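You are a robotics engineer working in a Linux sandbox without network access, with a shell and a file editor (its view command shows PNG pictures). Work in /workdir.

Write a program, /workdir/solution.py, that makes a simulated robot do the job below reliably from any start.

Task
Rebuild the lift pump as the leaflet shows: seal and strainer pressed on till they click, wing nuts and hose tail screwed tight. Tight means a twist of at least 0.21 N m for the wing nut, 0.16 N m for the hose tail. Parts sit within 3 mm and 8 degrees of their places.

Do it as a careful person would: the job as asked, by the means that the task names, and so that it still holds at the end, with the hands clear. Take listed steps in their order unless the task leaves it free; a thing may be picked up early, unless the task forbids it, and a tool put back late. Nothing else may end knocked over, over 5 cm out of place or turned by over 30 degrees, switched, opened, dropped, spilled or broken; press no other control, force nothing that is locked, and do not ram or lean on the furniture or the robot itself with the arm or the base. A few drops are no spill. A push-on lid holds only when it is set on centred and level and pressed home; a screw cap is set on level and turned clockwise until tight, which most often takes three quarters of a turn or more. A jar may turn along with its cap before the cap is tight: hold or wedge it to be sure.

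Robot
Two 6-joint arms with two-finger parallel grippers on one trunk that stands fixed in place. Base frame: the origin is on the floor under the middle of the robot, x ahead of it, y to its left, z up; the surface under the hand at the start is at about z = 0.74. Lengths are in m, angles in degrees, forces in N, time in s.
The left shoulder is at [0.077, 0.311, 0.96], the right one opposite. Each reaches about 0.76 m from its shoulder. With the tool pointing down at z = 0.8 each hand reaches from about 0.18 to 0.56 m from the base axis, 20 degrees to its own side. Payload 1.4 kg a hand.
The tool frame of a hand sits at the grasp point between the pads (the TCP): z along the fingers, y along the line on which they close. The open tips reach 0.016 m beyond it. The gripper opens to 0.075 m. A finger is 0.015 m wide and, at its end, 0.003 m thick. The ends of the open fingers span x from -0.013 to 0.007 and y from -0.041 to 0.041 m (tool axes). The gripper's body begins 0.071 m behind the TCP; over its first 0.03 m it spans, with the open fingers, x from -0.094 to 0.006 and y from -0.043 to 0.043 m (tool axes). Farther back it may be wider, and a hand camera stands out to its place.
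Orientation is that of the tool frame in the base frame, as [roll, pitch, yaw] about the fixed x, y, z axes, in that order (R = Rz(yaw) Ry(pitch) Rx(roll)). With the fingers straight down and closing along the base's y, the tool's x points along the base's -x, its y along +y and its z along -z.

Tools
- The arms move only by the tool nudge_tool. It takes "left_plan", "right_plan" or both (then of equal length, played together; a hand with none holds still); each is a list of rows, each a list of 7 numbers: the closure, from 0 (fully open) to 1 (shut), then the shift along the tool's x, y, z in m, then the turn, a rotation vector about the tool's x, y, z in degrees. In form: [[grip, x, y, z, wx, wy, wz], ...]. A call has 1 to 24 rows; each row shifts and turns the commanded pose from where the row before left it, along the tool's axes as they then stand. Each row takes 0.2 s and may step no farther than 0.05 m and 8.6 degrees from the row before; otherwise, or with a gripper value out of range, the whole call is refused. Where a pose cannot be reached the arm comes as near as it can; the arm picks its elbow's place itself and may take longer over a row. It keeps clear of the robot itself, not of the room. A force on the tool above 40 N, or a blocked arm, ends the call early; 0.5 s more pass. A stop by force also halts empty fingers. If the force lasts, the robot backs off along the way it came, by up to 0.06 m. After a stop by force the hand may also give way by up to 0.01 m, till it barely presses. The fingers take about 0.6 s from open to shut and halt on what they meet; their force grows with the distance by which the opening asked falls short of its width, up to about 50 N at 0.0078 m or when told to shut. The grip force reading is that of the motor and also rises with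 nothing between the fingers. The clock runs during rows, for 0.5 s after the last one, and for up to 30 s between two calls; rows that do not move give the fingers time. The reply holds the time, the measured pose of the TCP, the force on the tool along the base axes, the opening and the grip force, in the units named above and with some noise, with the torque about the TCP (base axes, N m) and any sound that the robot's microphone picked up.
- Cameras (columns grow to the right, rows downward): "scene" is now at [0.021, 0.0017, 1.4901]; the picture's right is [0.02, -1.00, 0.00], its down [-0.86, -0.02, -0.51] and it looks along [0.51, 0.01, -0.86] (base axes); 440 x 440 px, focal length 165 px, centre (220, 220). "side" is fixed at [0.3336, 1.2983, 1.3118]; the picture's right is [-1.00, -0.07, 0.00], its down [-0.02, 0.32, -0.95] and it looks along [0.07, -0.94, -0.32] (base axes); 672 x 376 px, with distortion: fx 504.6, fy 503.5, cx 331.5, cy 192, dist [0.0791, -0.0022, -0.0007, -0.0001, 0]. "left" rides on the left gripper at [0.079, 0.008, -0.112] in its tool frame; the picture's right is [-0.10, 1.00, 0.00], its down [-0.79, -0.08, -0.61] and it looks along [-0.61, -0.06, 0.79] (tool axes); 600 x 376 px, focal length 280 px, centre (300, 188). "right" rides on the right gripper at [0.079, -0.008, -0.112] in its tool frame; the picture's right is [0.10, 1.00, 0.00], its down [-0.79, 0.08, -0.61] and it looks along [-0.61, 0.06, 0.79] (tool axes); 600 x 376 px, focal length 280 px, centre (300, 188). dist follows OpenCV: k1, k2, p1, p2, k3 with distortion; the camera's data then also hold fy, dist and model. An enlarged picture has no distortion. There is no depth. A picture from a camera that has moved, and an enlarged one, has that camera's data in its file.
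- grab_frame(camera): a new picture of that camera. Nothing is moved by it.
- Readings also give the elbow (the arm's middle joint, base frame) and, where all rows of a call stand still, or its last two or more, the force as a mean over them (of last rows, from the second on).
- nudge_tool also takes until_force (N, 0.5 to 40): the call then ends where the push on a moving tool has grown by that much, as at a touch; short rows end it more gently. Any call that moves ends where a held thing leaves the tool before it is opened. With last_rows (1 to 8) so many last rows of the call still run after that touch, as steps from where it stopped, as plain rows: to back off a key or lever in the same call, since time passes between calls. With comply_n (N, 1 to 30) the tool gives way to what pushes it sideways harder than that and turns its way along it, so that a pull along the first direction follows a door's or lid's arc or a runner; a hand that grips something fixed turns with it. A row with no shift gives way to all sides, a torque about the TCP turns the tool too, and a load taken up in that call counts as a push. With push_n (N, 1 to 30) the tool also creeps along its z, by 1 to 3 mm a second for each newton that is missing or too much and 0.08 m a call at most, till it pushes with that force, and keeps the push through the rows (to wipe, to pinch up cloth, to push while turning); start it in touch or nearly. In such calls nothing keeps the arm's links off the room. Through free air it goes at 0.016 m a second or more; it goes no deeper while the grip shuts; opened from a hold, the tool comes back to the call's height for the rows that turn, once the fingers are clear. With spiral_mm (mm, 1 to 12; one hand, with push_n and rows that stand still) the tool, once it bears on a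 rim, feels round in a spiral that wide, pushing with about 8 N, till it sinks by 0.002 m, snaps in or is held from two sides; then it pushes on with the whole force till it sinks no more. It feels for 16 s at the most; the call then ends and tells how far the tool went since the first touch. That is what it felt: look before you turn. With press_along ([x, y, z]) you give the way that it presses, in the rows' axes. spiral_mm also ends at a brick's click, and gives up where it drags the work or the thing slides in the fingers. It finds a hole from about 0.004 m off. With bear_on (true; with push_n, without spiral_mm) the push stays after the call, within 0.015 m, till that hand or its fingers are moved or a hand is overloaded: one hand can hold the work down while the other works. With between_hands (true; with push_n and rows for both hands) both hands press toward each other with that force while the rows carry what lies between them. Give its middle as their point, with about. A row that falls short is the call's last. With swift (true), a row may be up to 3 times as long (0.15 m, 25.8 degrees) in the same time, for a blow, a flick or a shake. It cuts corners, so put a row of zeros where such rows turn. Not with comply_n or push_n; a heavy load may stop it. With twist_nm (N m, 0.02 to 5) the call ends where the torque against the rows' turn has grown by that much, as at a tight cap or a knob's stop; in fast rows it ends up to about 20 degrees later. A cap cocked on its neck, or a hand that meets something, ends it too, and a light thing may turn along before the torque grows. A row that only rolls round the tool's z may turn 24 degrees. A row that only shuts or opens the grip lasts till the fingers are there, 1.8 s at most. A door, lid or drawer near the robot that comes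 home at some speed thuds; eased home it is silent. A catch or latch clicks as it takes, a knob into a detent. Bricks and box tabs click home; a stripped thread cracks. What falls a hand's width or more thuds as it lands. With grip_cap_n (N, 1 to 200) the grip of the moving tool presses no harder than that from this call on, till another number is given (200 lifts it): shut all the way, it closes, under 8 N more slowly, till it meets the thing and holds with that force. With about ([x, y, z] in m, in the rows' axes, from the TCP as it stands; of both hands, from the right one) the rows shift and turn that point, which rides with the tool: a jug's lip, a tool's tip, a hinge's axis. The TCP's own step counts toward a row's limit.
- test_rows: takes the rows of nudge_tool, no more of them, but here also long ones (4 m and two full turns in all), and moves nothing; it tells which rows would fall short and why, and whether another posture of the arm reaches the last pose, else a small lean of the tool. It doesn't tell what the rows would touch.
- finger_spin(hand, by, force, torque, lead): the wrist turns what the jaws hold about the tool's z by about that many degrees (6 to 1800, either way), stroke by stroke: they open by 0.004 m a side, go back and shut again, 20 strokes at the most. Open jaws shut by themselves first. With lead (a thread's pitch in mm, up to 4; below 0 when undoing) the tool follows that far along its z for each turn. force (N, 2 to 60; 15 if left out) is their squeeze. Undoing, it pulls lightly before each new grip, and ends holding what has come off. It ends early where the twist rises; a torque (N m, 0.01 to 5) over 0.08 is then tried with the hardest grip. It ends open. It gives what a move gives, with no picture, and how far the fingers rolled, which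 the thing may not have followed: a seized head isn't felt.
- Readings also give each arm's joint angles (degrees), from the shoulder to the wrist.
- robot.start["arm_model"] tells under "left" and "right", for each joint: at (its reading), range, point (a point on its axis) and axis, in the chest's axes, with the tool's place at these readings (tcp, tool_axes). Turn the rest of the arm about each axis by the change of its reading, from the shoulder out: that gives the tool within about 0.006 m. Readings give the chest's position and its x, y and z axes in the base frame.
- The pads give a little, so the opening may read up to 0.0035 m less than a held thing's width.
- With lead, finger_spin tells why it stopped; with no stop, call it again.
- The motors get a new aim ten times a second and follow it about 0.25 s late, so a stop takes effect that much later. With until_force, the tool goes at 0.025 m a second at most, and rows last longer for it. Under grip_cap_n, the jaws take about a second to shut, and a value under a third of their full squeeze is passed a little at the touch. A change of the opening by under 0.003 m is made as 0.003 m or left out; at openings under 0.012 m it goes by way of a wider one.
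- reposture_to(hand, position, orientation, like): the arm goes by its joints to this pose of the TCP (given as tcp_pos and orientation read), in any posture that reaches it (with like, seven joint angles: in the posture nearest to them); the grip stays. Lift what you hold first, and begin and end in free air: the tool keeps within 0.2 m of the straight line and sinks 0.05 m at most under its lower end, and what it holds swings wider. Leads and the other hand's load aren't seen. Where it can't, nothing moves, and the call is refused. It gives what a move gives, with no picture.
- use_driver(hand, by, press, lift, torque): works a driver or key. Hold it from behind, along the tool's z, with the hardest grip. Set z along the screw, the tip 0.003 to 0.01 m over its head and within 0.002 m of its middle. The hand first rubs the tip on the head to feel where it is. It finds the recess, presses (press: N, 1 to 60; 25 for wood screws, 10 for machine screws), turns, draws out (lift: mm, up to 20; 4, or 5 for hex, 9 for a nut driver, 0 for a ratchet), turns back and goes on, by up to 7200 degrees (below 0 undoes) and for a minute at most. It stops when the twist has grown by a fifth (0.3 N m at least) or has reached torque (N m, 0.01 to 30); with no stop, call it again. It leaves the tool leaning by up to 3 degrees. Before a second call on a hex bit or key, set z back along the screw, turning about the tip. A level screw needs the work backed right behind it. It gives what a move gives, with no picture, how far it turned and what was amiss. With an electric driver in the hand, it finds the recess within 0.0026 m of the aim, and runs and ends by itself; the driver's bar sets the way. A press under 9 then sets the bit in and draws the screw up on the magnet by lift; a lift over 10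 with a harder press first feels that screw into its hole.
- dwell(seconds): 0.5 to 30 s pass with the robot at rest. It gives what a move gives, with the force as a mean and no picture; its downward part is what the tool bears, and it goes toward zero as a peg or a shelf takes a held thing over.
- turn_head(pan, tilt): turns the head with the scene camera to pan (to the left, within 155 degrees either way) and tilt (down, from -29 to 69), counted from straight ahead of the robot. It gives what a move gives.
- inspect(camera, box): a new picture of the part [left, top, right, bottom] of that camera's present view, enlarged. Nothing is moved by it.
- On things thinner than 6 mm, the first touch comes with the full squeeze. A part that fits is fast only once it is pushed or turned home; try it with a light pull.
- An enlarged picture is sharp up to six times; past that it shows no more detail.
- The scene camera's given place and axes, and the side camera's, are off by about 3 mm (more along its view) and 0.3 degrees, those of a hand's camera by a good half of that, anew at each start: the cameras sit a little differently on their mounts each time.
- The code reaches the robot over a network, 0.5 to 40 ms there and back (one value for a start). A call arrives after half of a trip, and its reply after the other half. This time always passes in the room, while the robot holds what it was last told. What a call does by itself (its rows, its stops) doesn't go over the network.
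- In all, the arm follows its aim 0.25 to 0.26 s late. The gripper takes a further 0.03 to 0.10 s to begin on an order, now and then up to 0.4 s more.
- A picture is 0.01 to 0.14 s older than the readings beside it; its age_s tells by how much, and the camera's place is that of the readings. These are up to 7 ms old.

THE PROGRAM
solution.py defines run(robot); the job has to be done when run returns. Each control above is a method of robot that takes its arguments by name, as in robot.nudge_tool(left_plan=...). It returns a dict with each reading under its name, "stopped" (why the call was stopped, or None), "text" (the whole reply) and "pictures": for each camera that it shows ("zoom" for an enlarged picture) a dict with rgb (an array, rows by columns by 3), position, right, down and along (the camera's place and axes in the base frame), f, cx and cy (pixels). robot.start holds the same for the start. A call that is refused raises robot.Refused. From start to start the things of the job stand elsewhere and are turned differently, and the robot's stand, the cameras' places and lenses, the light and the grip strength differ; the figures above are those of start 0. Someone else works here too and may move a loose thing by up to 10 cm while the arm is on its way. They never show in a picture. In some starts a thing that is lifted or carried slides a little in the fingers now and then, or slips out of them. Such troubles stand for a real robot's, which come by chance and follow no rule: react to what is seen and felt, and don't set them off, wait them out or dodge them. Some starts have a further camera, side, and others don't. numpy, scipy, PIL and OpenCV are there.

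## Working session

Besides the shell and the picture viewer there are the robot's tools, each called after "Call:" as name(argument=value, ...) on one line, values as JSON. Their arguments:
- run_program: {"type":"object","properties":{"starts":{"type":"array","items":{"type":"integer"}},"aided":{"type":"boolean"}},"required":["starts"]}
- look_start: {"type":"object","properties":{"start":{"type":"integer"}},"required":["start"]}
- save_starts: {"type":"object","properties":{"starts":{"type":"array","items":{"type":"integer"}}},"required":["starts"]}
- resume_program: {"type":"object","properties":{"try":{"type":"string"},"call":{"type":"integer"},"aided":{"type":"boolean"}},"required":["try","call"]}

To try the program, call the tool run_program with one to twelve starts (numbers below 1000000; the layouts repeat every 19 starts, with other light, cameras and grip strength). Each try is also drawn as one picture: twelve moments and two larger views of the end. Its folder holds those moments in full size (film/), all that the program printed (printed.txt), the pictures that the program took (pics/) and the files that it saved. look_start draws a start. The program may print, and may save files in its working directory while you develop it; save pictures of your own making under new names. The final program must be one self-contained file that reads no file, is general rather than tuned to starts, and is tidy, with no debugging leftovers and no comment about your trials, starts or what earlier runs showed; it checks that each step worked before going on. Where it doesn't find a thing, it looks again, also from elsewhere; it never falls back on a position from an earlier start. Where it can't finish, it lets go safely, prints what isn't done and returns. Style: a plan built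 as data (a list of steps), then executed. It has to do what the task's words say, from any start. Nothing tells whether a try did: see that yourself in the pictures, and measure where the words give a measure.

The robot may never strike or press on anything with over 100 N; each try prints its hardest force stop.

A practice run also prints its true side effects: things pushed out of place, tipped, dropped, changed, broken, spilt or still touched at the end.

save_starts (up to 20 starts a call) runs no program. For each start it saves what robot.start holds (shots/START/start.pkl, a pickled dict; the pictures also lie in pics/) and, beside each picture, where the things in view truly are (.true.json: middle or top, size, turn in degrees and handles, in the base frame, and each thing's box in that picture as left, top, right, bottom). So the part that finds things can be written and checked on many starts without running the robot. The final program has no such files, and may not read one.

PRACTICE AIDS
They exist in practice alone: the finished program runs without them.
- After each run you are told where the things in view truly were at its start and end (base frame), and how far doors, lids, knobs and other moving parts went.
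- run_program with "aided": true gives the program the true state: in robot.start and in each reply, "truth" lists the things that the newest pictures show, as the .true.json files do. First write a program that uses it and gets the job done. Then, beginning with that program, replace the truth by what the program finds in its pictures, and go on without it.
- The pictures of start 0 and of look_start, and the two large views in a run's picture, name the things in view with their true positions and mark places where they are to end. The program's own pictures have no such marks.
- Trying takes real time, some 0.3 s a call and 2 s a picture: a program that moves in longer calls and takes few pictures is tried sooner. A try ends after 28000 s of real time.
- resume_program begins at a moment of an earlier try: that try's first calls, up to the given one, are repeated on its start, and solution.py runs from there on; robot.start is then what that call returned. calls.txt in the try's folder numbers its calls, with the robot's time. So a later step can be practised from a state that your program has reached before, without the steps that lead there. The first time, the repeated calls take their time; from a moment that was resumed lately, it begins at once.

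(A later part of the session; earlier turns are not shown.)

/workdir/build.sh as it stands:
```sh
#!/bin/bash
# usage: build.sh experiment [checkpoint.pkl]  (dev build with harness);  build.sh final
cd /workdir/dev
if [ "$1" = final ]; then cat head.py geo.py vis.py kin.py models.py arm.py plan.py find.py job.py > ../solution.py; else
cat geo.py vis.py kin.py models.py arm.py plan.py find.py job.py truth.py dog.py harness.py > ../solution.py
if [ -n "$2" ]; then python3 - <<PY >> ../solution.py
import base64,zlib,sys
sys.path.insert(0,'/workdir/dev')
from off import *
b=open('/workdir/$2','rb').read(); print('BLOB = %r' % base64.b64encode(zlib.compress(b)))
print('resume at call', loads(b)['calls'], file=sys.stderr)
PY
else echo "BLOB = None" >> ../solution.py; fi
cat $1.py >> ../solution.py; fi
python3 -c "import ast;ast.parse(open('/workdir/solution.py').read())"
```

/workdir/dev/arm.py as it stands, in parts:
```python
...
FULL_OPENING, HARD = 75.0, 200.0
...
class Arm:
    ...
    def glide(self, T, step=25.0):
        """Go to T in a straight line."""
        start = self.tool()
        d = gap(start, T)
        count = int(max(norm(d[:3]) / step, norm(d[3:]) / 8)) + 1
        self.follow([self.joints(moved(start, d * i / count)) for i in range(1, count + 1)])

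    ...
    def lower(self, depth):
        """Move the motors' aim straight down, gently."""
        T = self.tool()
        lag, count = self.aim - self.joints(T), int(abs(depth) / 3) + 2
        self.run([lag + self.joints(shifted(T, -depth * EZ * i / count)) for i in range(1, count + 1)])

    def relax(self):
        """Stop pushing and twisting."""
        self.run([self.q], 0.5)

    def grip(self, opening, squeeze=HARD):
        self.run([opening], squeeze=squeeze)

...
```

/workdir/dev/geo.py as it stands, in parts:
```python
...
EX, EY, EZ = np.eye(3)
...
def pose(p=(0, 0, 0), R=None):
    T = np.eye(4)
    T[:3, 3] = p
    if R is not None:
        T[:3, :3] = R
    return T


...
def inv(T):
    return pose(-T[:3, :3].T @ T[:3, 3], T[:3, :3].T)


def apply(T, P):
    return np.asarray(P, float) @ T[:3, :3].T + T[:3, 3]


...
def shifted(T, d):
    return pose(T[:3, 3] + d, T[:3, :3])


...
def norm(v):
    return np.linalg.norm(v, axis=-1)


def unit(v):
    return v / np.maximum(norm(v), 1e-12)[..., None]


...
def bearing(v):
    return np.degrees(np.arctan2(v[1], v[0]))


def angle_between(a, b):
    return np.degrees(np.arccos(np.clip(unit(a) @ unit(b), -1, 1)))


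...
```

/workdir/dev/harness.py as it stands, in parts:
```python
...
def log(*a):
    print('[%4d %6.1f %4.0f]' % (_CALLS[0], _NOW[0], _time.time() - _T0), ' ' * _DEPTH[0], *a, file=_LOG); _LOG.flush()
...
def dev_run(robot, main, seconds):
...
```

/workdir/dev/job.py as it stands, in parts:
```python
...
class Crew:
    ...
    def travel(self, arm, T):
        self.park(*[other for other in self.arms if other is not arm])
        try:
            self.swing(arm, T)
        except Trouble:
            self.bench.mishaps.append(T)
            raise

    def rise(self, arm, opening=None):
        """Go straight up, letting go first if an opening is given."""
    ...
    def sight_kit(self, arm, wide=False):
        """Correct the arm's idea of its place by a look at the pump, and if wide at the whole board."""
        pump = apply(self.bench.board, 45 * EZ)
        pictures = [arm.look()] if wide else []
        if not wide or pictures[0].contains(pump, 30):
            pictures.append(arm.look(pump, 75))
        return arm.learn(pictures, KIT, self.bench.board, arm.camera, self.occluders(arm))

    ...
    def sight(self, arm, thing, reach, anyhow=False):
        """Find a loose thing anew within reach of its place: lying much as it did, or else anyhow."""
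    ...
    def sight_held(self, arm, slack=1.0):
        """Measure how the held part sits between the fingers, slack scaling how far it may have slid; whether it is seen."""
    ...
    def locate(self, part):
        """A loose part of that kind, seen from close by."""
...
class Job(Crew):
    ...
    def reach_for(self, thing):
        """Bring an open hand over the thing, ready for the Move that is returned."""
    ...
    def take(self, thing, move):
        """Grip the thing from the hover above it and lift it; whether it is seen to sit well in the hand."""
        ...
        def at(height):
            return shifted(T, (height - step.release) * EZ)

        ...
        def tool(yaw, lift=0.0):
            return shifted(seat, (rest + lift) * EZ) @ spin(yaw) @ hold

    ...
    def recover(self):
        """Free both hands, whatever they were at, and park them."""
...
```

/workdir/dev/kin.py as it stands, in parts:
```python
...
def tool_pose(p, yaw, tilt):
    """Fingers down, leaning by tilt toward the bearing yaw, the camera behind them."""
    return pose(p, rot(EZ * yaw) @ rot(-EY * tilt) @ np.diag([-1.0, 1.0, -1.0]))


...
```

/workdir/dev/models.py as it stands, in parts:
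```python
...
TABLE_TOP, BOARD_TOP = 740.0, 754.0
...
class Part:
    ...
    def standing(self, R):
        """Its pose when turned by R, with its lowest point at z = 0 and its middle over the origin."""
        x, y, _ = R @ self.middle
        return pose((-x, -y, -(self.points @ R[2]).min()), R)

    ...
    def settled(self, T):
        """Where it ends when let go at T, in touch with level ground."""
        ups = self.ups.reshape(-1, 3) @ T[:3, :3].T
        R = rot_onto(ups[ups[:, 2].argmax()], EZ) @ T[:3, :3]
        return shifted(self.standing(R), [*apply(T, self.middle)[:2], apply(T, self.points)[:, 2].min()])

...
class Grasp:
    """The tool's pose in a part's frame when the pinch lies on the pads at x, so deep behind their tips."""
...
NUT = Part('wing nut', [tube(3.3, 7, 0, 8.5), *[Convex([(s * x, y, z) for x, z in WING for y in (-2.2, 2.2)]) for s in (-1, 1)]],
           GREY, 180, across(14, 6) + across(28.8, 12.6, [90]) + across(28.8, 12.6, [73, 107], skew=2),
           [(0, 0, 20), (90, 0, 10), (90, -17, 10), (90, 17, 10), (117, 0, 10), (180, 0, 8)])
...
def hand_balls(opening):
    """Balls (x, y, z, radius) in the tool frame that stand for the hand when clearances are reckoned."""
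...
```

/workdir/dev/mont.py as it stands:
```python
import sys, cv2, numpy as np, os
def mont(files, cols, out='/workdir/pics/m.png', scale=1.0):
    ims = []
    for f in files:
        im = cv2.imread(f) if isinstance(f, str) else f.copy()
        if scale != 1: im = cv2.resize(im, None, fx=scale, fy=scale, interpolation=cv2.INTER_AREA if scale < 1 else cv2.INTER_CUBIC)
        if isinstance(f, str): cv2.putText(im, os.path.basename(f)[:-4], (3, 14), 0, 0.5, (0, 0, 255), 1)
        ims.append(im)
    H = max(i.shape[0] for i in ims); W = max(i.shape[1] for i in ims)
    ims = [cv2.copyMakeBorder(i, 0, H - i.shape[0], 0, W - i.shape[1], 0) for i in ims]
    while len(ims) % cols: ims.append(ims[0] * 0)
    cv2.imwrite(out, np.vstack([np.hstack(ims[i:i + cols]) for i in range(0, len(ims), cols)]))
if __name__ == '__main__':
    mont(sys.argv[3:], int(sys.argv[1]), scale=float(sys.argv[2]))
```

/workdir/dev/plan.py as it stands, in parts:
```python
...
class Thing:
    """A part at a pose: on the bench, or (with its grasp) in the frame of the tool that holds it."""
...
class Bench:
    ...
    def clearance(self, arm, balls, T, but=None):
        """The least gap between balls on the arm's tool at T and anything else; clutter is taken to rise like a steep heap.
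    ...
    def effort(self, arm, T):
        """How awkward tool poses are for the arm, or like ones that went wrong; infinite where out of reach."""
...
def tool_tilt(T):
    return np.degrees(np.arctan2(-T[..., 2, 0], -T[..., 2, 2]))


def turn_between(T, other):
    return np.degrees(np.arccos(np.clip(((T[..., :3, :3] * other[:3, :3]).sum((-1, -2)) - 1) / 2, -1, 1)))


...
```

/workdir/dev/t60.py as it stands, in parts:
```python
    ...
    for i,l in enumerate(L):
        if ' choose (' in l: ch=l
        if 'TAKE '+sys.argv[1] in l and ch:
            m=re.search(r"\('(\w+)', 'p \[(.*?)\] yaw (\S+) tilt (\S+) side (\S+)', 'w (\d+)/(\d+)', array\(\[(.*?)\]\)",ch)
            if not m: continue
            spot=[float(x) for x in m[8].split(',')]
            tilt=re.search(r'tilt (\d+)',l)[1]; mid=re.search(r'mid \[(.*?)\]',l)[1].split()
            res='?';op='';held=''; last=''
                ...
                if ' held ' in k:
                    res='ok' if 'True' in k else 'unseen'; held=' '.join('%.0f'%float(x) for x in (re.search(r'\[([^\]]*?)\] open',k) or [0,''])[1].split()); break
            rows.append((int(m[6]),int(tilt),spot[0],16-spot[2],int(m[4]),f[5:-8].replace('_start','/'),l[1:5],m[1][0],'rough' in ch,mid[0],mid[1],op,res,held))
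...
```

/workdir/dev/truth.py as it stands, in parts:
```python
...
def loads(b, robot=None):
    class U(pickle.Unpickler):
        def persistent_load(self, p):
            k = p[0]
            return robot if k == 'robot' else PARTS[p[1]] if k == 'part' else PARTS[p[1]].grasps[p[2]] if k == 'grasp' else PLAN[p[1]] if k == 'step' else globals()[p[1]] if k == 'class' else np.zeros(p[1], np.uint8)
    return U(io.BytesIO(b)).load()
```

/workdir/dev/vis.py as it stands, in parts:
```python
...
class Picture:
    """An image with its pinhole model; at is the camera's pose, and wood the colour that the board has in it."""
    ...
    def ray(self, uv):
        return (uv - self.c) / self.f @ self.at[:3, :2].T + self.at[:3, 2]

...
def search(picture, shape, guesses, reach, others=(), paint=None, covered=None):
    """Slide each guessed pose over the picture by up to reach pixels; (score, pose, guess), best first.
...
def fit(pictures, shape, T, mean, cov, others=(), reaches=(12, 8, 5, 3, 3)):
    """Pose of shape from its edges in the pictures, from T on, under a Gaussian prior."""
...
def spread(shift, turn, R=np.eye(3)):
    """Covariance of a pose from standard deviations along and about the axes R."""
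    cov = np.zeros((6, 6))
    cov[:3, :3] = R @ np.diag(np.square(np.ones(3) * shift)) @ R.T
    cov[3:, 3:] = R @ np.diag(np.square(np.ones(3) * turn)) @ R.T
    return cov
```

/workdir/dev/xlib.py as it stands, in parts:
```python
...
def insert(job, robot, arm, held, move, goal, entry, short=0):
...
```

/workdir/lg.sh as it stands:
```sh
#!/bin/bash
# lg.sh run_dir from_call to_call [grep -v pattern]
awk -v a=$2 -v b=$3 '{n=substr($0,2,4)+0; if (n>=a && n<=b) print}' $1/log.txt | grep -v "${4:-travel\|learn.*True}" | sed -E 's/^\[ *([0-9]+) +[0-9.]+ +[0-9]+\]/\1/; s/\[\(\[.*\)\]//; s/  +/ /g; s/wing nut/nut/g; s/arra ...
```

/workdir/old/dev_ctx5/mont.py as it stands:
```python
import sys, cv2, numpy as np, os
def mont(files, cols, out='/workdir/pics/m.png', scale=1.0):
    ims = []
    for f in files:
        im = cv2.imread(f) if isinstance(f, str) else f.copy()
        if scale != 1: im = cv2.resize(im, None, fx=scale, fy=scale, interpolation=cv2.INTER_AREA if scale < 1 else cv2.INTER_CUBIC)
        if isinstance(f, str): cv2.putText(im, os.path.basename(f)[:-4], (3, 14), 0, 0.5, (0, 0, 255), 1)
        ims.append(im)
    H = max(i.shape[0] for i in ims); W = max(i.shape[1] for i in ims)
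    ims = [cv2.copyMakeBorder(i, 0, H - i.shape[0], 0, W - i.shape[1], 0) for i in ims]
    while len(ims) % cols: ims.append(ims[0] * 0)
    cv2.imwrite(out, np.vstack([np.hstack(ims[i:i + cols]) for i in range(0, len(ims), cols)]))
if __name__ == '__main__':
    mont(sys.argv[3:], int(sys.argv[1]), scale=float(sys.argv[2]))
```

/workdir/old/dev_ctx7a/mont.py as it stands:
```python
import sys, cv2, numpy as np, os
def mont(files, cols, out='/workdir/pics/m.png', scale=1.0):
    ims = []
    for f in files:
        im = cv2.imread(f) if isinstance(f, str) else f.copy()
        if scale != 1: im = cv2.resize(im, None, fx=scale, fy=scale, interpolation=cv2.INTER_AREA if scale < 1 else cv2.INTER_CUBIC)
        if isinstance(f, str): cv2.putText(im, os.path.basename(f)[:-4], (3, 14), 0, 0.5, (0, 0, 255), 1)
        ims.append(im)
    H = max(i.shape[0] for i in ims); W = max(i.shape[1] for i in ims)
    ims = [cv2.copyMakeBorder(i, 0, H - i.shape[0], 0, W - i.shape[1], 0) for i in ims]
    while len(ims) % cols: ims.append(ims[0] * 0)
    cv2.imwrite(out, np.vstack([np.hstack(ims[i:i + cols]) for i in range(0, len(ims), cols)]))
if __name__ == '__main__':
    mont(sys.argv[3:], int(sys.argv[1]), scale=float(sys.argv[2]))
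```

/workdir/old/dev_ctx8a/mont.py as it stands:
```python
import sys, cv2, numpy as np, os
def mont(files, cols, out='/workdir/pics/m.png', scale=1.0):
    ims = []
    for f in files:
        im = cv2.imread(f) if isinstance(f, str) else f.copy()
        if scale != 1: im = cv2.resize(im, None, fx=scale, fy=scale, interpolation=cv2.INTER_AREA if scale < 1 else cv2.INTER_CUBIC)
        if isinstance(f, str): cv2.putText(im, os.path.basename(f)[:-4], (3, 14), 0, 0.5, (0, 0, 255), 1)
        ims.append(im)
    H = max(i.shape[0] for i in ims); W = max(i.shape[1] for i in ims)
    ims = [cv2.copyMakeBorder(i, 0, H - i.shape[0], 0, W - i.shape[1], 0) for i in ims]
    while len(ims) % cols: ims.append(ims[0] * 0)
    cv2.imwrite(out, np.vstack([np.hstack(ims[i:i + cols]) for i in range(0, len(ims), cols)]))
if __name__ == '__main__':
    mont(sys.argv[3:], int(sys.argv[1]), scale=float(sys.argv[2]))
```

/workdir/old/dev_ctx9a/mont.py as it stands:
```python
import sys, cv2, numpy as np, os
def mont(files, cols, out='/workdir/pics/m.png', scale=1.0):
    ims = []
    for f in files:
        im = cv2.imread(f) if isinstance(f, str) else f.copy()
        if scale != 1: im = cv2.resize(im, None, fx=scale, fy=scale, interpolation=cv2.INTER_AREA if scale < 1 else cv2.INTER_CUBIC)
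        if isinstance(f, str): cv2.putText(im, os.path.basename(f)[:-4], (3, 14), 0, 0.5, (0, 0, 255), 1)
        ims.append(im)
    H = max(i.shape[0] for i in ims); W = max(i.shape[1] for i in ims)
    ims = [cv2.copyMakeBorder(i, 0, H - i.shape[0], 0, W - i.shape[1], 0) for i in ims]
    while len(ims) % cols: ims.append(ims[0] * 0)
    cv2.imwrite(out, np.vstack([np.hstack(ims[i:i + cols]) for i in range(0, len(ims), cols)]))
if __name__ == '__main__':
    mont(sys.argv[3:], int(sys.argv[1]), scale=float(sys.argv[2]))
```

```bash
cd /workdir; cat > dev/t61.py <<'E'
import re,glob,numpy as np
for f in sorted(glob.glob('runs/03[2]_start*/log.txt')):
    L=open(f).read().split('\n')
    for i,l in enumerate(L):
        if 'PRESS' in l:
            m=re.search(r'on seat (\w+) \w+ \S+ \[(.*?)\]',L[i-1]); z=float(m[2].split()[2])
            t=re.search(r'p \[(.*?)\] yaw (\S+) tilt (\S+)',L[i+1]); p=np.array(t[1].split(),float); tilt=float(t[3])
            top={'seal':56.4+7.5,'impeller':64.7+15,'strainer':83.5+22}[m[1]]+754
            out=[]
            for k in L[i+1:i+22]:
                mm=re.search(r'   F \[(.*?)\] \[(.*?)\]',k)
                if mm:
                    F=np.array(mm[1].split(','),float); P=np.array(mm[2].split(),float)
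                    out.append('%.0fN(%.0f %.0f %.1f)'%(F[2],*(P-p)[:2],P[2]-top-16*np.cos(np.radians(tilt))-6.5*np.sin(np.radians(tilt))))
                if 'on seat' in k: out.append('-> '+' '.join(re.search(r'\[([^\]]*?)\]',k[20:])[1].split()[2:5])); break
            print(f[9:-8],m[1],'z%.1f'%z,'t%.0f y%s'%(tilt,t[2]),*out)
E
python3 dev/t61.py
```

```text
start42 seal z1.7 t15 y-36 5N(-0 0 -0.1) 13N(0 1 -1.6) 19N(-1 1 -3.6) -> 0.4 -0.31 -0.4
start42 impeller z11.5 t20 y-36 6N(-3 2 6.7) 15N(-3 3 5.9) 20N(-4 2 4.5) 24N(-5 5 1.6) 29N(-7 5 -3.8) -> 5.94 -0.23 -2.22
start42 impeller z5.9 t20 y-36 6N(-0 -3 4.1) 11N(-0 -1 2.5) 17N(-0 -2 1.4) 24N(-2 -0 -1.4) 28N(-4 -0 -7.6) 35N(-5 1 -9.2) -> 6.98 1.73 6.79
start42 impeller z7.0 t20 y-36 8N(-3 2 3.1) 15N(-3 4 1.9) 20N(-5 3 -0.1) 26N(-6 5 -4.5) 29N(-7 6 -13.2) -> 0.46 -0.05 -0.11
start42 strainer z1.3 t20 y-36 6N(-0 1 -0.4) 12N(-2 0 -2.0) 20N(-2 0 -4.0) -> -0.37 -0.14 -0.64
start50 seal z1.2 t20 y-28 9N(-0 0 0.2) 14N(0 1 -0.9) 19N(-1 1 -3.1) -> 0.41 -0.16 -0.44
start50 impeller z9.9 t25 y-28 8N(-3 -0 6.4) 12N(-3 2 4.8) 16N(-2 2 -3.3) 25N(-5 -0 -6.1) 31N(-7 1 -11.5) -> 0.14 0.01 -0.23
start50 strainer z1.4 t25 y-28 8N(-0 0 -0.2) 15N(-0 0 -0.8) 20N(-1 1 -2.8) -> -0.03 -0.3 -0.34
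start72 seal z1.4 t35 y-29 8N(-1 3 -0.8) 15N(-2 3 -2.5) -> 0.25 -0.18 -0.29
start72 impeller z11.2 t35 y-29 4N(2 -1 7.4) 8N(8 -4 -0.4) 18N(10 -5 -6.0) 26N(8 -3 -12.3) 32N(7 -3 -17.2) -> 9.32 -1.97 3.72
start73 seal z1.6 t15 y48 6N(-2 3 1.1) 12N(-2 2 0.0) 18N(-1 1 -1.7) -> 0.92 0.31 -0.87
start73 impeller z11.3 t15 y-45 6N(-1 1 6.9) 10N(-2 1 4.5) 16N(-2 -0 -3.3) 24N(-2 2 -5.7) 29N(-4 3 -11.0) -> 0.36 0.06 -0.1
```

```bash
cd /workdir; cat > dev/x20.py <<'E'
def main(job):
    b = job.bench
    for arm, y in ((job.arms[1], -95), (job.arms[0], 90)):
        P = apply(b.board, (-30, y, 0))
        for tilt in (0, -15, -25, -35, 15, 30, 45, 55):
            best = None
            for yaw in range(-180, 180, 10):
                T = tool_pose(P, yaw, tilt)
                T = shifted(T, (BOARD_TOP - apply(T, hand_balls(40)[:, :3])[hand_balls(40)[:, 3] < 0.5, 2].min()) * EZ)
                c = b.effort(arm, T)
                if np.isfinite(c) and (best is None or c < best[0]) and b.clearance(arm, hand_balls(40), shifted(T, 6 * EZ)) > 3.5: best = c, T
            if not best: log('none', tilt); continue
            T = best[1]
            arm.grip(40)
            job.travel(arm, shifted(T, 40 * EZ))
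            job.sight_kit(arm, wide=True)
            arm.glide(shifted(T, 10 * EZ), step=8)
            job.sight_kit(arm, wide=True)
            out = []
            for d in (10, 4, 4, 4):
                arm.lower(d)
                out.append('%.1f/%.1f/%.1fN' % (arm.tool(arm.aim)[2, 3] - T[2, 3], arm.tool()[2, 3] - T[2, 3], job.robot.last[arm.hand + '_wrist_force'][2]))
            log('TOUCH', arm.hand, tilt, 'tcp over board %.1f' % (T[2, 3] - BOARD_TOP), 'real tilt %.1f' % tool_tilt(arm.tool()), *out)
            arm.relax(); job.rise(arm)
def run(robot): dev_run(robot, main, 1500)
E
./build.sh x20 runs/032_start42/ck_0_0.pkl
```

```text
resume at call 39
```

Call:
resume_program(try="runs/032_start42", call=39)

```text
start 42: the program ran to its end; ended at 218 s after 149 calls; force stops 0; side effects: none; picture: runs/033_start42/film.png
truly, at the start (base frame, m): pump impeller middle [0.37, 0.2, 0.769], turned -90.0 degrees; pump gasket middle [0.48, 0.184, 0.764], turned -90.0 degrees; pump cover middle [0.312, 0.016, 0.764], turned -28.0 degrees; valve poppet middle [0.42, 0.254, 0.773], turned -34.0 degrees; shaft seal middle [0.37, 0.135, 0.765], turned -90.0 degrees; wing nut middle [0.292, -0.219, 0.747], turned 30.0 degrees; wing nut middle [0.391, -0.287, 0.747], turned -81.0 degrees; wing nut middle [0.561, -0.239, 0.761], turned 6.0 degrees; inlet strainer middle [0.292, -0.089, 0.751], turned 120.0 degrees; hose tail middle [0.615, 0.292, 0.753], turned 81.0 degrees; pump motor middle [0.445, 0.03, 0.797], turned -90.0 degrees; lift pump kit board middle [0.445, 0.02, 0.753], turned -90.0 degrees
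truly, at the end (base frame, m): pump impeller middle [0.37, 0.2, 0.769], turned -90.0 degrees; pump gasket middle [0.48, 0.184, 0.764], turned -90.0 degrees; pump cover middle [0.311, 0.016, 0.764], turned -27.0 degrees; valve poppet middle [0.42, 0.254, 0.773], turned -34.0 degrees; shaft seal middle [0.37, 0.135, 0.765], turned -90.0 degrees; wing nut middle [0.292, -0.219, 0.747], turned 30.0 degrees; wing nut middle [0.391, -0.287, 0.747], turned -81.0 degrees; wing nut middle [0.563, -0.238, 0.76], turned 6.0 degrees; inlet strainer middle [0.292, -0.089, 0.751], turned 120.0 degrees; hose tail middle [0.615, 0.292, 0.753], turned 81.0 degrees; pump motor middle [0.445, 0.03, 0.797], turned -90.0 degrees; lift pump kit board middle [0.445, 0.02, 0.753], turned -90.0 degrees; lift pump leaflet middle [0.694, 0.029, 0.873], turned -87.0 degrees; orange t-shirt middle [0.584, -0.422, 0.777], its own corners (two of the hem, then the upper outer ends) [[0.512, -0.421, 0.741], [0.583, -0.408, 0.742], [0.636, -0.511, 0.741], [0.535, -0.348, 0.742]], the middle of its top edge [0.673, -0.433, 0.745], 18% lying open
```

```bash
cd /workdir; grep "TOUCH\|none\|!!" runs/033_start42/log.txt | cut -c20-200
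```

```text
 TOUCH right 0 tcp over board 16.0 real tilt -0.2 -2.8/0.9/-0.1N -6.8/-0.5/2.3N -10.8/-0.6/3.6N -14.8/-1.0/6.3N
 TOUCH right -15 tcp over board 16.2 real tilt -15.2 -2.9/1.1/2.7N -6.9/1.2/2.1N -10.9/1.1/4.0N -14.9/0.8/5.7N
 TOUCH right -25 tcp over board 15.8 real tilt -25.8 -2.8/2.4/2.2N -6.8/2.1/2.5N -10.8/2.0/4.0N -14.8/2.1/5.8N
 TOUCH right -35 tcp over board 15.0 real tilt -37.6 -2.6/3.0/1.4N -6.6/2.8/3.0N -10.7/2.2/5.2N -14.7/2.6/4.5N
 TOUCH right 15 tcp over board 16.7 real tilt 14.6 -3.3/0.5/2.9N -7.2/0.2/4.5N -11.2/0.1/6.1N -15.2/-0.4/8.5N
 TOUCH right 30 tcp over board 16.4 real tilt 31.6 -3.4/0.5/2.4N -7.4/0.4/2.9N -11.3/0.4/3.7N -15.3/-0.3/10.1N
 TOUCH right 45 tcp over board 14.8 real tilt 48.5 -3.2/0.6/0.7N -7.2/0.2/1.4N -11.2/-0.0/4.2N -15.2/-0.3/4.1N
 TOUCH right 55 tcp over board 13.6 real tilt 58.2 -2.6/0.5/1.5N -6.6/0.2/0.2N -10.6/-0.0/1.9N -14.6/-0.6/3.4N
 TOUCH left 0 tcp over board 16.0 real tilt -0.1 -2.8/1.0/-0.3N -6.7/0.7/2.6N -10.7/0.4/5.4N -14.7/0.1/7.8N
 TOUCH left -15 tcp over board 16.2 real tilt -15.7 -2.6/1.8/2.3N -6.6/1.7/2.9N -10.6/1.2/6.2N -14.6/1.1/6.8N
 TOUCH left -25 tcp over board 15.8 real tilt -26.2 -2.5/2.6/2.3N -6.5/2.1/2.1N -10.5/1.9/3.7N -14.4/1.8/6.3N
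 none -35
 none 15
 none 30
 TOUCH left 45 tcp over board 14.8 real tilt 47.7 -2.7/1.1/1.5N -6.7/1.3/2.5N -10.6/1.2/4.1N -14.6/1.3/7.0N
 none 55
```

```bash
cd /workdir; cat > dev/x21.py <<'E'
def main(job):
    b = job.bench
    job.todo = job.todo[4:]
    b.loose.sort(key=lambda t: norm(t.middle - (292, -219, 747)))
    thing = job.locate(NUT); move = job.reach_for(thing); job.take(thing, move)
    arm = move.arm; held = arm.held
    # lay it down again on the board, top toward +y
    best = None
    for tilt in range(-35, 60, 5):
        for yaw in (-75, 105):
            T = tool_pose((0, 0, 0), yaw, tilt) @ held.T
            if abs(T[2, 2]) < 0.08:
                T = pose((400, -190, BOARD_TOP)) @ NUT.standing(T[:3, :3]) @ inv(held.T)
                c = b.effort(arm, T)
                if best is None or c < best[0]: best = c, T
    T = best[1]
    job.travel(arm, shifted(T, 25 * EZ)); arm.glide(T, step=6); arm.lower(2); arm.relax()
    b.loose.insert(0, Thing(NUT, NUT.settled(T @ held.T))); job.rise(arm, 50)
    thing = None
    for tilt, x, depth, squeeze in [(-30, 0, 3.5, HARD), (-30, 0, 3.5, HARD), (-30, 0, 2, HARD), (-30, 0, 0.5, HARD), (-30, 3, 1.5, HARD), (-30, -4, 5, HARD), (-30, -7, 5, HARD), (-30, 0, 3.5, 10), (-30, 0, 2, 10), (-30, 0, 0.5, 10),
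                                    (10, 0, 5, HARD), (10, 0, 3, HARD), (10, 0, 1.5, HARD), (10, 0, 0, HARD), (10, 4, 5, HARD), (10, 6, 5, HARD), (10, -5, 4, HARD), (10, -8, 4, HARD),
                                    (50, 2, 5, HARD), (50, 0, 3, HARD), (50, -1, 1.5, HARD), (50, 5, 8, HARD), (-20, 0, 4, HARD), (-20, 0, 2, HARD)]:
      try:
        thing = thing or job.locate(NUT)
        def poses():
            P = apply(thing.T, (0, 0, 12.6)); y0 = bearing(thing.T[:3, 0])
            return [(a, tool_pose(P, y0 + s, tilt) @ pose((-x, 0, depth - 16))) for a in job.arms for s in (90, -90)]
        costs = [b.effort(a, T) for a, T in poses()]
        k = int(np.argmin(costs))
        if not np.isfinite(costs[k]): log('TRIAL', tilt, x, depth, 'infeasible'); continue
        arm, T = poses()[k]
        arm.grip(45)
        job.travel(arm, shifted(T, 45 * EZ))
        job.sight_kit(arm, wide=True)
        job.sight(arm, thing, 8)
        T = min((p[1] for p in poses()), key=lambda U: turn_between(U, T))
        arm.glide(shifted(T, 22 * EZ)); arm.glide(T, step=8)
        job.sight(arm, thing, 4)
        spot = apply(inv(arm.tool()) @ thing.T, (0, 0, 12.6)); tips = apply(inv(arm.tool()) @ thing.T, [(14.4, 0, 12.6), (-14.4, 0, 12.6)])
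        arm.grip(0, squeeze); w = arm.opening
        arm.held = Thing(NUT, inv(arm.tool()) @ thing.T, Grasp(NUT, np.eye(4), 29, x, depth))
        after = None
        if w > 3 and job.sight_held(arm, 2): after = apply(arm.held.T, (0, 0, 12.6))
        arm.grip(0, HARD); w2 = arm.opening
        log('TRIAL', arm.hand, tilt, x, depth, squeeze, 'nut tilt %.0f' % angle_between(thing.T[:3, 2], EZ), 'seen x %.1f y %.1f d %.1f' % (spot[0], spot[1], 16 - spot[2]), 'open %.1f %.1f' % (w, w2), after is not None and 'held x %.1f d %.1f' % (after[0], 16 - after[2]))
        job.rise(arm, 45)
        if w2 < 26: thing = None
      except Trouble as e:
        log('TRIAL', tilt, x, depth, 'trouble', e); job.recover(); thing = None
def run(robot): dev_run(robot, main, 1500)
E
./build.sh x21 runs/032_start42/ck_0_0.pkl
```

```text
resume at call 39
```

Call:
resume_program(try="runs/032_start42", call=39)

```text
start 42: the program ran to its end; ended at 393 s after 342 calls; force stops 0; side effects: none; picture: runs/034_start42/film.png
truly, at the start (base frame, m): pump impeller middle [0.37, 0.2, 0.769], turned -90.0 degrees; pump gasket middle [0.48, 0.184, 0.764], turned -90.0 degrees; pump cover middle [0.312, 0.016, 0.764], turned -28.0 degrees; valve poppet middle [0.42, 0.254, 0.773], turned -34.0 degrees; shaft seal middle [0.37, 0.135, 0.765], turned -90.0 degrees; wing nut middle [0.292, -0.219, 0.747], turned 30.0 degrees; wing nut middle [0.391, -0.287, 0.747], turned -81.0 degrees; wing nut middle [0.561, -0.239, 0.761], turned 6.0 degrees; inlet strainer middle [0.292, -0.089, 0.751], turned 120.0 degrees; hose tail middle [0.615, 0.292, 0.753], turned 81.0 degrees; pump motor middle [0.445, 0.03, 0.797], turned -90.0 degrees; lift pump kit board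 middle [0.445, 0.02, 0.753], turned -90.0 degrees
truly, at the end (base frame, m): pump impeller middle [0.37, 0.2, 0.769], turned -90.0 degrees; pump gasket middle [0.48, 0.184, 0.764], turned -90.0 degrees; pump cover middle [0.311, 0.016, 0.764], turned -27.0 degrees; valve poppet middle [0.42, 0.254, 0.773], turned -34.0 degrees; shaft seal middle [0.37, 0.135, 0.765], turned -90.0 degrees; wing nut middle [0.382, -0.256, 0.76], turned -151.0 degrees; wing nut middle [0.386, -0.29, 0.747], turned -80.0 degrees; wing nut middle [0.563, -0.238, 0.76], turned 6.0 degrees; inlet strainer middle [0.292, -0.089, 0.751], turned 120.0 degrees; hose tail middle [0.615, 0.292, 0.753], turned 81.0 degrees; orange t-shirt middle [0.584, -0.422, 0.777], its own corners (two of the hem, then the upper outer ends) [[0.512, -0.421, 0.741], [0.583, -0.408, 0.742], [0.636, -0.511, 0.741], [0.535, -0.348, 0.742]], the middle of its top edge [0.673, -0.433, 0.745], 18% lying open; pump motor middle [0.445, 0.03, 0.797], turned -90.0 degrees; lift pump kit board middle [0.445, 0.02, 0.753], turned -90.0 degrees; lift pump leaflet middle [0.694, 0.029, 0.873], turned -87.0 degrees
```

```bash
cd /workdir; grep "TRIAL\|none\|!!" runs/034_start42/log.txt | cut -c1-5,20-200
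```

```text
[  74 TRIAL right -30 0 3.5 200.0 nut tilt 117 seen x -0.0 y -1.7 d 0.4 open 27.5 27.5 False
[  86 TRIAL right -30 0 3.5 200.0 nut tilt 114 seen x 3.4 y -0.7 d -0.3 open 27.5 27.5 held x 2.1 d -0.8
[  98 TRIAL right -30 0 2 200.0 nut tilt 119 seen x -0.6 y -0.2 d -0.1 open 28.5 28.5 held x -0.7 d -0.3
[ 110 TRIAL right -30 0 0.5 200.0 nut tilt 119 seen x -0.6 y -1.3 d -0.3 open 28.3 28.3 held x -0.5 d -0.5
[ 122 TRIAL right -30 3 1.5 200.0 nut tilt 118 seen x 2.7 y -0.8 d -2.1 open 27.7 27.7 False
[ 134 TRIAL right -30 -4 5 200.0 nut tilt 118 seen x -5.4 y -1.2 d 2.9 open 27.8 27.8 False
[ 146 TRIAL right -30 -7 5 200.0 nut tilt 118 seen x -8.7 y 0.4 d 3.4 open 27.8 27.8 False
[ 158 TRIAL right -30 0 3.5 10 nut tilt 118 seen x -1.7 y -2.0 d 0.9 open 28.5 27.7 False
[ 170 TRIAL right -30 0 2 10 nut tilt 118 seen x -1.5 y -1.8 d 0.8 open 28.5 27.7 held x 1.7 d -1.0
[ 182 TRIAL right -30 0 0.5 10 nut tilt 112 seen x 3.8 y -2.0 d -1.6 open 28.3 27.5 held x 3.3 d -2.0
[ 195 TRIAL right 10 0 5 200.0 nut tilt 115 seen x -1.6 y -1.3 d 2.6 open 28.5 28.5 held x -1.7 d 2.2
[ 208 TRIAL right 10 0 3 200.0 nut tilt 116 seen x 2.1 y -1.9 d 3.1 open 28.5 28.5 held x 1.9 d 3.1
[ 221 TRIAL right 10 0 1.5 200.0 nut tilt 116 seen x 0.0 y -0.1 d 2.6 open 28.3 28.3 held x -0.7 d 1.5
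[ 234 TRIAL right 10 0 0 200.0 nut tilt 115 seen x -1.5 y -1.6 d 2.1 open 28.5 28.5 held x -2.9 d 1.2
[ 247 TRIAL right 10 4 5 200.0 nut tilt 116 seen x 6.3 y 0.2 d 4.6 open 27.7 27.7 held x 6.9 d 4.3
[ 259 TRIAL right 10 6 5 200.0 nut tilt 116 seen x 7.2 y -0.9 d 4.4 open 0.0 0.0 False
[ 276 TRIAL right 10 -5 4 200.0 nut tilt 92 seen x -5.5 y 1.6 d 4.2 open 27.8 27.8 held x -5.4 d 4.4
[ 288 TRIAL right 10 -8 4 200.0 nut tilt 92 seen x -9.3 y 1.3 d 3.8 open 27.0 27.0 held x -9.1 d 4.2
[ 301 TRIAL left 50 2 5 200.0 nut tilt 92 seen x 1.1 y -0.8 d 3.2 open 27.8 27.8 held x 0.8 d 4.0
[ 313 TRIAL left 50 0 3 200.0 nut tilt 92 seen x -0.6 y -1.5 d 1.9 open 12.2 12.2 held x -2.5 d 7.2
[ 331 TRIAL left 50 -1 1.5 200.0 nut tilt 116 seen x -1.0 y -0.1 d -1.3 open 0.0 0.0 False
[ 347 TRIAL right 50 5 8 200.0 nut tilt 90 seen x 22.9 y 2.8 d 10.4 open 0.0 0.0 False
[ 361   !! run Stopped stopped in row 1 (right hand): the held thing left the tool; the commanded pose is now the measured one 
[ 361 TRIAL -20 0 4 trouble stopped in row 1 (right hand): the held thing left the tool; the commanded pose is now the measured one
[ 379 TRIAL right -20 0 2 200.0 nut tilt 94 seen x -6.7 y -0.3 d -13.3 open 0.0 0.0 False
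```

```bash
cd /workdir; cat dev/off.py | head -40; cat > dev/t62.py <<'E'
import re,glob,sys
sys.path.insert(0,'dev')
from off import *
for f in sorted(glob.glob('runs/03[12]_start*/log.txt')):
    L=open(f).read().split('\n'); ch=None
    for i,l in enumerate(L):
        if ' choose (' in l: ch=l
        if 'TAKE wing nut' in l and ch and int(re.search(r'tilt (\d+)',l)[1])>45:
            m=re.search(r"\('(\w+)', 'p \[(.*?)\] yaw (\S+) tilt (\S+) side (\S+)', 'w (\d+)/(\d+)', array\(\[(.*?)\]\)",ch)
            o=None;op='';held=''
            for k in L[i+1:i+8]:
                if 'sight ' in k and not o: o=re.search(r'(o\d+_\w+)',k)[1]
                if ' grip ' in k and not op: op=k.split('->')[1].strip()
                if ' held ' in k and not held: held=' '.join('%.1f'%float(x) for x in re.search(r'\[([^\]]*?)\] open',k)[1].split()[:3])
                if '!!' in k: held+=' FAIL'; break
            d=loads(open(f[:-7]+o+'.pkl','rb').read()); s=d['shot']; s['rgb']=cv2.imdecode(s['jpg'],1)[:,:,::-1]
            p=Picture(s,d['at'],d['wood']); T=d['T'][0]
            r=fit([p],NUT.shape,T,T,spread(6,5),[],(8,5,4,3,3))
            mid0,mid1=apply(T,(0,0,12.6)),apply(r.T,(0,0,12.6)); ray=unit(mid0-p.at[:3,3])
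            sd=np.sqrt(ray@np.linalg.inv(r.info+np.linalg.inv(spread(6,5)))[:3,:3]@ray)
            print(f[5:-8],l[1:5],'t%s'%m[4],m[8].replace(' ',''),'share %.2f along %.1f (sd %.1f) dz %.1f'%(r.share,(mid1-mid0)@ray,sd,(mid1-mid0)[2]),'op',op,'held',held)
E
OMP_NUM_THREADS=1 python3 dev/t62.py
```

```text
# offline helpers
import pickle, sys, json, glob, time, os
sys.path.insert(0, '/workdir/dev')
for _f in ('geo', 'vis', 'kin', 'models', 'arm', 'plan', 'find', 'job', 'truth'):
    if os.path.exists(f'/workdir/dev/{_f}.py'): exec(compile(open(f'/workdir/dev/{_f}.py').read(), f'/workdir/dev/{_f}.py', 'exec'))
from mont import mont
np.set_printoptions(precision=2, suppress=True, linewidth=170)
def draw(p, items, scale=1, others=(), spacing=5):
    im = cv2.resize(np.clip(p.smooth, 0, 255).astype(np.uint8)[:, :, ::-1], None, fx=scale, fy=scale, interpolation=cv2.INTER_CUBIC)
    for k, (shape, T) in enumerate(items):
        P, n = p.outline(shape, T, others, spacing=spacing)
        for u in (p.project(apply(T, P)) + 0.5) * scale - 0.5:
            cv2.circle(im, tuple(np.round(u * 16).astype(int)), 10, [(255, 0, 255), (0, 255, 0), (255, 255, 0), (0, 0, 255)][k % 4], -1, cv2.LINE_AA, 4)
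    return im
def all_edges(shape, eye, step):
    return np.vstack([s.edges(eye, step)[0] for s in shape.solids])
def fit_params(make, par, groups, free, sigma=1.0, rounds=(6, 4, 3, 2, 2), verbose=True):
    """groups: list of dict(pics, T, others, mean, cov). Joint GN on poses and shape parameters."""
    from scipy.spatial import cKDTree
    par = dict(par); p0 = dict(par); m = len(free)
    for reach in rounds:
        shape = make(**par)
        pert = [make(**{**par, k: par[k] + 1e-4}) for k in free]
        H = np.eye(m) / sigma ** 2; g = np.array([p0[k] - par[k] for k in free]) / sigma ** 2
        back = []; ag = 0; n_all = 0
        for G in groups:
            T = G['T']; A = np.zeros((6 + m, 6 + m)); b = np.zeros(6 + m)
            for p in G['pics']:
                P, n = p.outline(shape, T, G.get('others', ()), spacing=4)
                if len(P) < 5: continue
                eye = (inv(T) @ p.at)[:3, 3]; step = max(0.4, 4 * norm(eye) / p.f)
                E0 = all_edges(shape, eye, step); idx = cKDTree(E0).query(P)[1]
                X = apply(T, P); uv = p.project(X); C = p.local(X)
                off, st = p.edges_near(uv, n, reach + 1)
                w = np.tanh(st / 2) ** 2 / (1 + (off / (0.45 * reach)) ** 2) ** 2
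                bi = w.argmax(1)[:, None]; miss = np.take_along_axis(off, bi, 1)[:, 0]; w = np.take_along_axis(w, bi, 1)[:, 0]
                gg = (p.f / C[:, 2:] * np.c_[n, -(n * C[:, :2]).sum(1) / C[:, 2]]) @ p.at[:3, :3].T
                Js = []
                for s in pert:
                    E1 = all_edges(s, eye, step)
031_start26  224 t-10 3,0,13 share 0.39 along 0.3 (sd 0.5) dz -0.3 op 28.0 held -1.7 -0.4 0.3
031_start26  247 t40 3,0,11 share 0.33 along -0.1 (sd 0.4) dz 0.0 op 28.0 held 0.8 0.1 0.1
031_start26  380 t-10 -3.,0.,12.5 share 0.03 along -1.1 (sd 1.6) dz 1.1 op 26.4 held -2.2 0.1 -0.4
031_start26  406 t45 3,0,13 share 0.48 along 0.2 (sd 0.4) dz -0.0 op 28.4 held 1.1 -0.1 -0.5
031_start26  532 t-3 -1,0,11 share 0.39 along -0.4 (sd 0.4) dz 0.3 op 27.8 held -1.2 0.1 -0.2
031_start34  215 t20 1,0,11 share 0.28 along 0.6 (sd 0.6) dz -0.4 op 17.4 held 0.0 0.0 0.0
031_start34  238 t49 3,0,11 share 0.34 along 0.9 (sd 0.6) dz -0.3 op 27.9 held -0.7 0.0 -0.4
031_start34  470 t50 3,0,11 share 0.36 along 0.6 (sd 0.6) dz -0.1 op 27.6 held -0.1 -0.9 0.4
031_start35  213 t50 1,0,11 share 0.39 along -0.0 (sd 0.4) dz -0.1 op 27.9 held -1.2 0.4 0.3 FAIL
031_start35  233 t-0 -1,0,11 share 0.49 along -0.3 (sd 0.4) dz 0.3 op 28.1 held -1.4 0.5 -0.2
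031_start35  256 t49 3,0,11 share 0.38 along 0.3 (sd 0.5) dz 0.0 op 27.9 held -0.6 0.2 0.0
031_start36  225 t-0 -3.,0.,12.5 share 0.31 along -0.1 (sd 0.4) dz 0.1 op 28.0 held -1.2 -0.0 -0.2
031_start36  248 t-20 -3.,0.,12.5 share 0.33 along -0.2 (sd 0.4) dz 0.2 op 11.8 held 3.8 -0.5 -2.4
031_start36  380 t51 3,0,11 share 0.35 along 2.4 (sd 0.6) dz -0.2 op 28.0 held -0.4 0.0 0.7
031_start36  413 t-11 -1,0,11 share 0.36 along -0.6 (sd 0.5) dz 0.6 op 3.1 held 0.0 0.0 0.0
032_start42  232 t10 -1,0,11 share 0.37 along 1.0 (sd 0.5) dz -0.8 op 17.8 held 0.0 0.0 0.0
032_start42  257 t50 3,0,11 share 0.35 along 1.2 (sd 0.5) dz -0.2 op 12.2 held -5.6 -0.0 -2.4
032_start42  389 t-20 1,0,11 share 0.37 along -0.2 (sd 0.5) dz 0.2 op 2.9 held  FAIL
032_start42  405 t32 3,0,13 share 0.35 along 1.3 (sd 0.6) dz -0.6 op 28.5 held 2.8 0.1 -1.6Traceback (most recent call last):
  File "/workdir/dev/t62.py", line 14, in <module>
    if ' held ' in k and not held: held=' '.join('%.1f'%float(x) for x in re.search(r'\[([^\]]*?)\] open',k)[1].split()[:3])
                                                                          ~~~~~~~~~~~~~~~~~~~~~~~~~~~~~~~~~~^^^
TypeError: 'NoneType' object is not subscriptable
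```

```bash
cd /workdir; W=200 ./lg.sh runs/031_start36 405 420 "learn.*True\|travel\|SURVEY" | head -12; W=200 ./lg.sh runs/031_start36 240 253 "learn.*True\|travel\|SURVEY" | head -8;  W=200 ./lg.sh runs/032_start42 252 264 "learn.*True\|travel\|SURVEY" | head -8
```

```text
407 strainer mid [ 365.2 -101.3 765. ] tilt 0 yaw -0
407 hose tail mid [356.2 354.3 752. ] tilt 109 yaw -149
407 poppet mid [437.5 256.5 774. ] tilt 1 yaw -4
407 nut mid [ 358.1 -299.7 746.9] tilt 90 yaw -179
407 nut mid [ 299.9 -122.3 763.5] tilt 0 yaw 31
407 runners-up []
410 sight True nut mid [ 358.6 -299.3 747.4] tilt 87 yaw -180 moved [ 0.53 0.37 0.03 2.97 -2.14 0.18] ['0.42/0.72/0.72', '0.49/0.73/0.78'] [] o072
410 choose ('right', 'p [ 357.8 -295.4 760.4] yaw 91 tilt -17 side -3', 'w 29/45', ([-3. , 0. , 12.5]), 'detour', '', 'c26 0.3s')
413 sight True nut mid [ 358.3 -298.3 746.6] tilt 91 yaw -180 moved [-0.51 1.01 -0.18 -4.04 5.09 -1.06] ['0.26/0.76/0.59'] o073
413 choose ('right', 'p [ 358.7 -294. 757.5] yaw 90 tilt -11 side 2', 'w 29/45', ([-1, 0, 11]), 'detour', '', 'c28 0.3s')
413 TAKE nut mid [ 358.3 -298.3 746.6] tilt 91 yaw -180
416 sight True nut mid [ 358.5 -298.4 746.8] tilt 93 yaw -179 moved [ 0.25 -0.03 0.54 -1.86 -1.73 0.21] ['0.41/0.69/0.68'] o074
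240 set down nut mid [350. 175. 761.] tilt 90 yaw 94
240 LOCATE nut
245 sight True nut mid [348.8 176.4 760.6] tilt 92 yaw 94 moved [ -1.15 1.6 0.04 -21.35 1.21 -0.47] ['0.37/0.73/0.62', '0.41/0.74/0.68'] [] o042
245 choose ('left', 'p [356.7 177.7 772. ] yaw 3 tilt -22 side -4', 'w 29/45', ([ 0. , 0. , 12.5]), 'detour', '', 'c26 0.3s')
248 sight True nut mid [348.3 176.8 760.4] tilt 90 yaw 94 moved [-0.59 0.15 -0.67 9.9 -1.79 1.02] ['0.41/0.79/0.70'] o043
248 choose ('left', 'p [352.9 175.9 773.1] yaw 4 tilt -20 side 6', 'w 29/45', ([-3. , 0. , 12.5]), 'detour', '', 'c26 0.4s')
248 TAKE nut mid [348.3 176.8 760.4] tilt 90 yaw 94
251 sight True nut mid [348.6 175.9 760.5] tilt 92 yaw 94 moved [ 0.32 -0.74 0.4 -3.16 1.39 -0.74] ['0.40/0.76/0.70'] o044
252 sight True nut mid [ 371.2 -122.3 760.5] tilt 93 yaw -173 moved [ -6.85 1.77 -0.02 -3.44 1.48 -19.69] ['0.14/0.61/0.38', '0.43/0.68/0.64'] [] o042
252 choose ('left', 'p [ 370.3 -112.3 769.4] yaw -82 tilt 53 side -2', 'w 29/45', ([ 3, 0, 11]), 'detour', '', 'c26 0.4s')
257 sight True nut mid [ 370.6 -121.9 760.4] tilt 90 yaw -173 moved [-0.75 0.34 -0.58 3.04 -0.17 -0.48] ['0.41/0.37/0.43'] o043
257 choose ('left', 'p [ 369.7 -112.4 769.8] yaw -83 tilt 50 side -2', 'w 29/45', ([ 3, 0, 11]), 'detour', '', 'c25 0.2s')
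257 TAKE nut mid [ 370.6 -121.9 760.4] tilt 90 yaw -173
260 sight True nut mid [ 370.2 -124.6 760. ] tilt 91 yaw -173 moved [-0.31 -2.66 -0.29 -0.66 -0.65 0.37] ['0.41/0.24/0.36'] o044
262 grip left 0.0 -> 12.2
264 held True nut 0.34 [ -5.58 -0.03 -2.38 -13.85 10.61 17.4 ] open 12.3 world nut mid [ 372.1 -129.2 810. ] tilt 80 yaw -147 [] o045
```

```bash
cd /workdir; python3 dev/mont.py 3 0.75 runs/031_start36/o074*.jpg runs/031_start36/o044*.jpg runs/032_start42/o069*.jpg runs/032_start42/o119*.jpg runs/032_start42/o044*.jpg runs/032_start42/o076*.jpg
```

```text
(no output)
```

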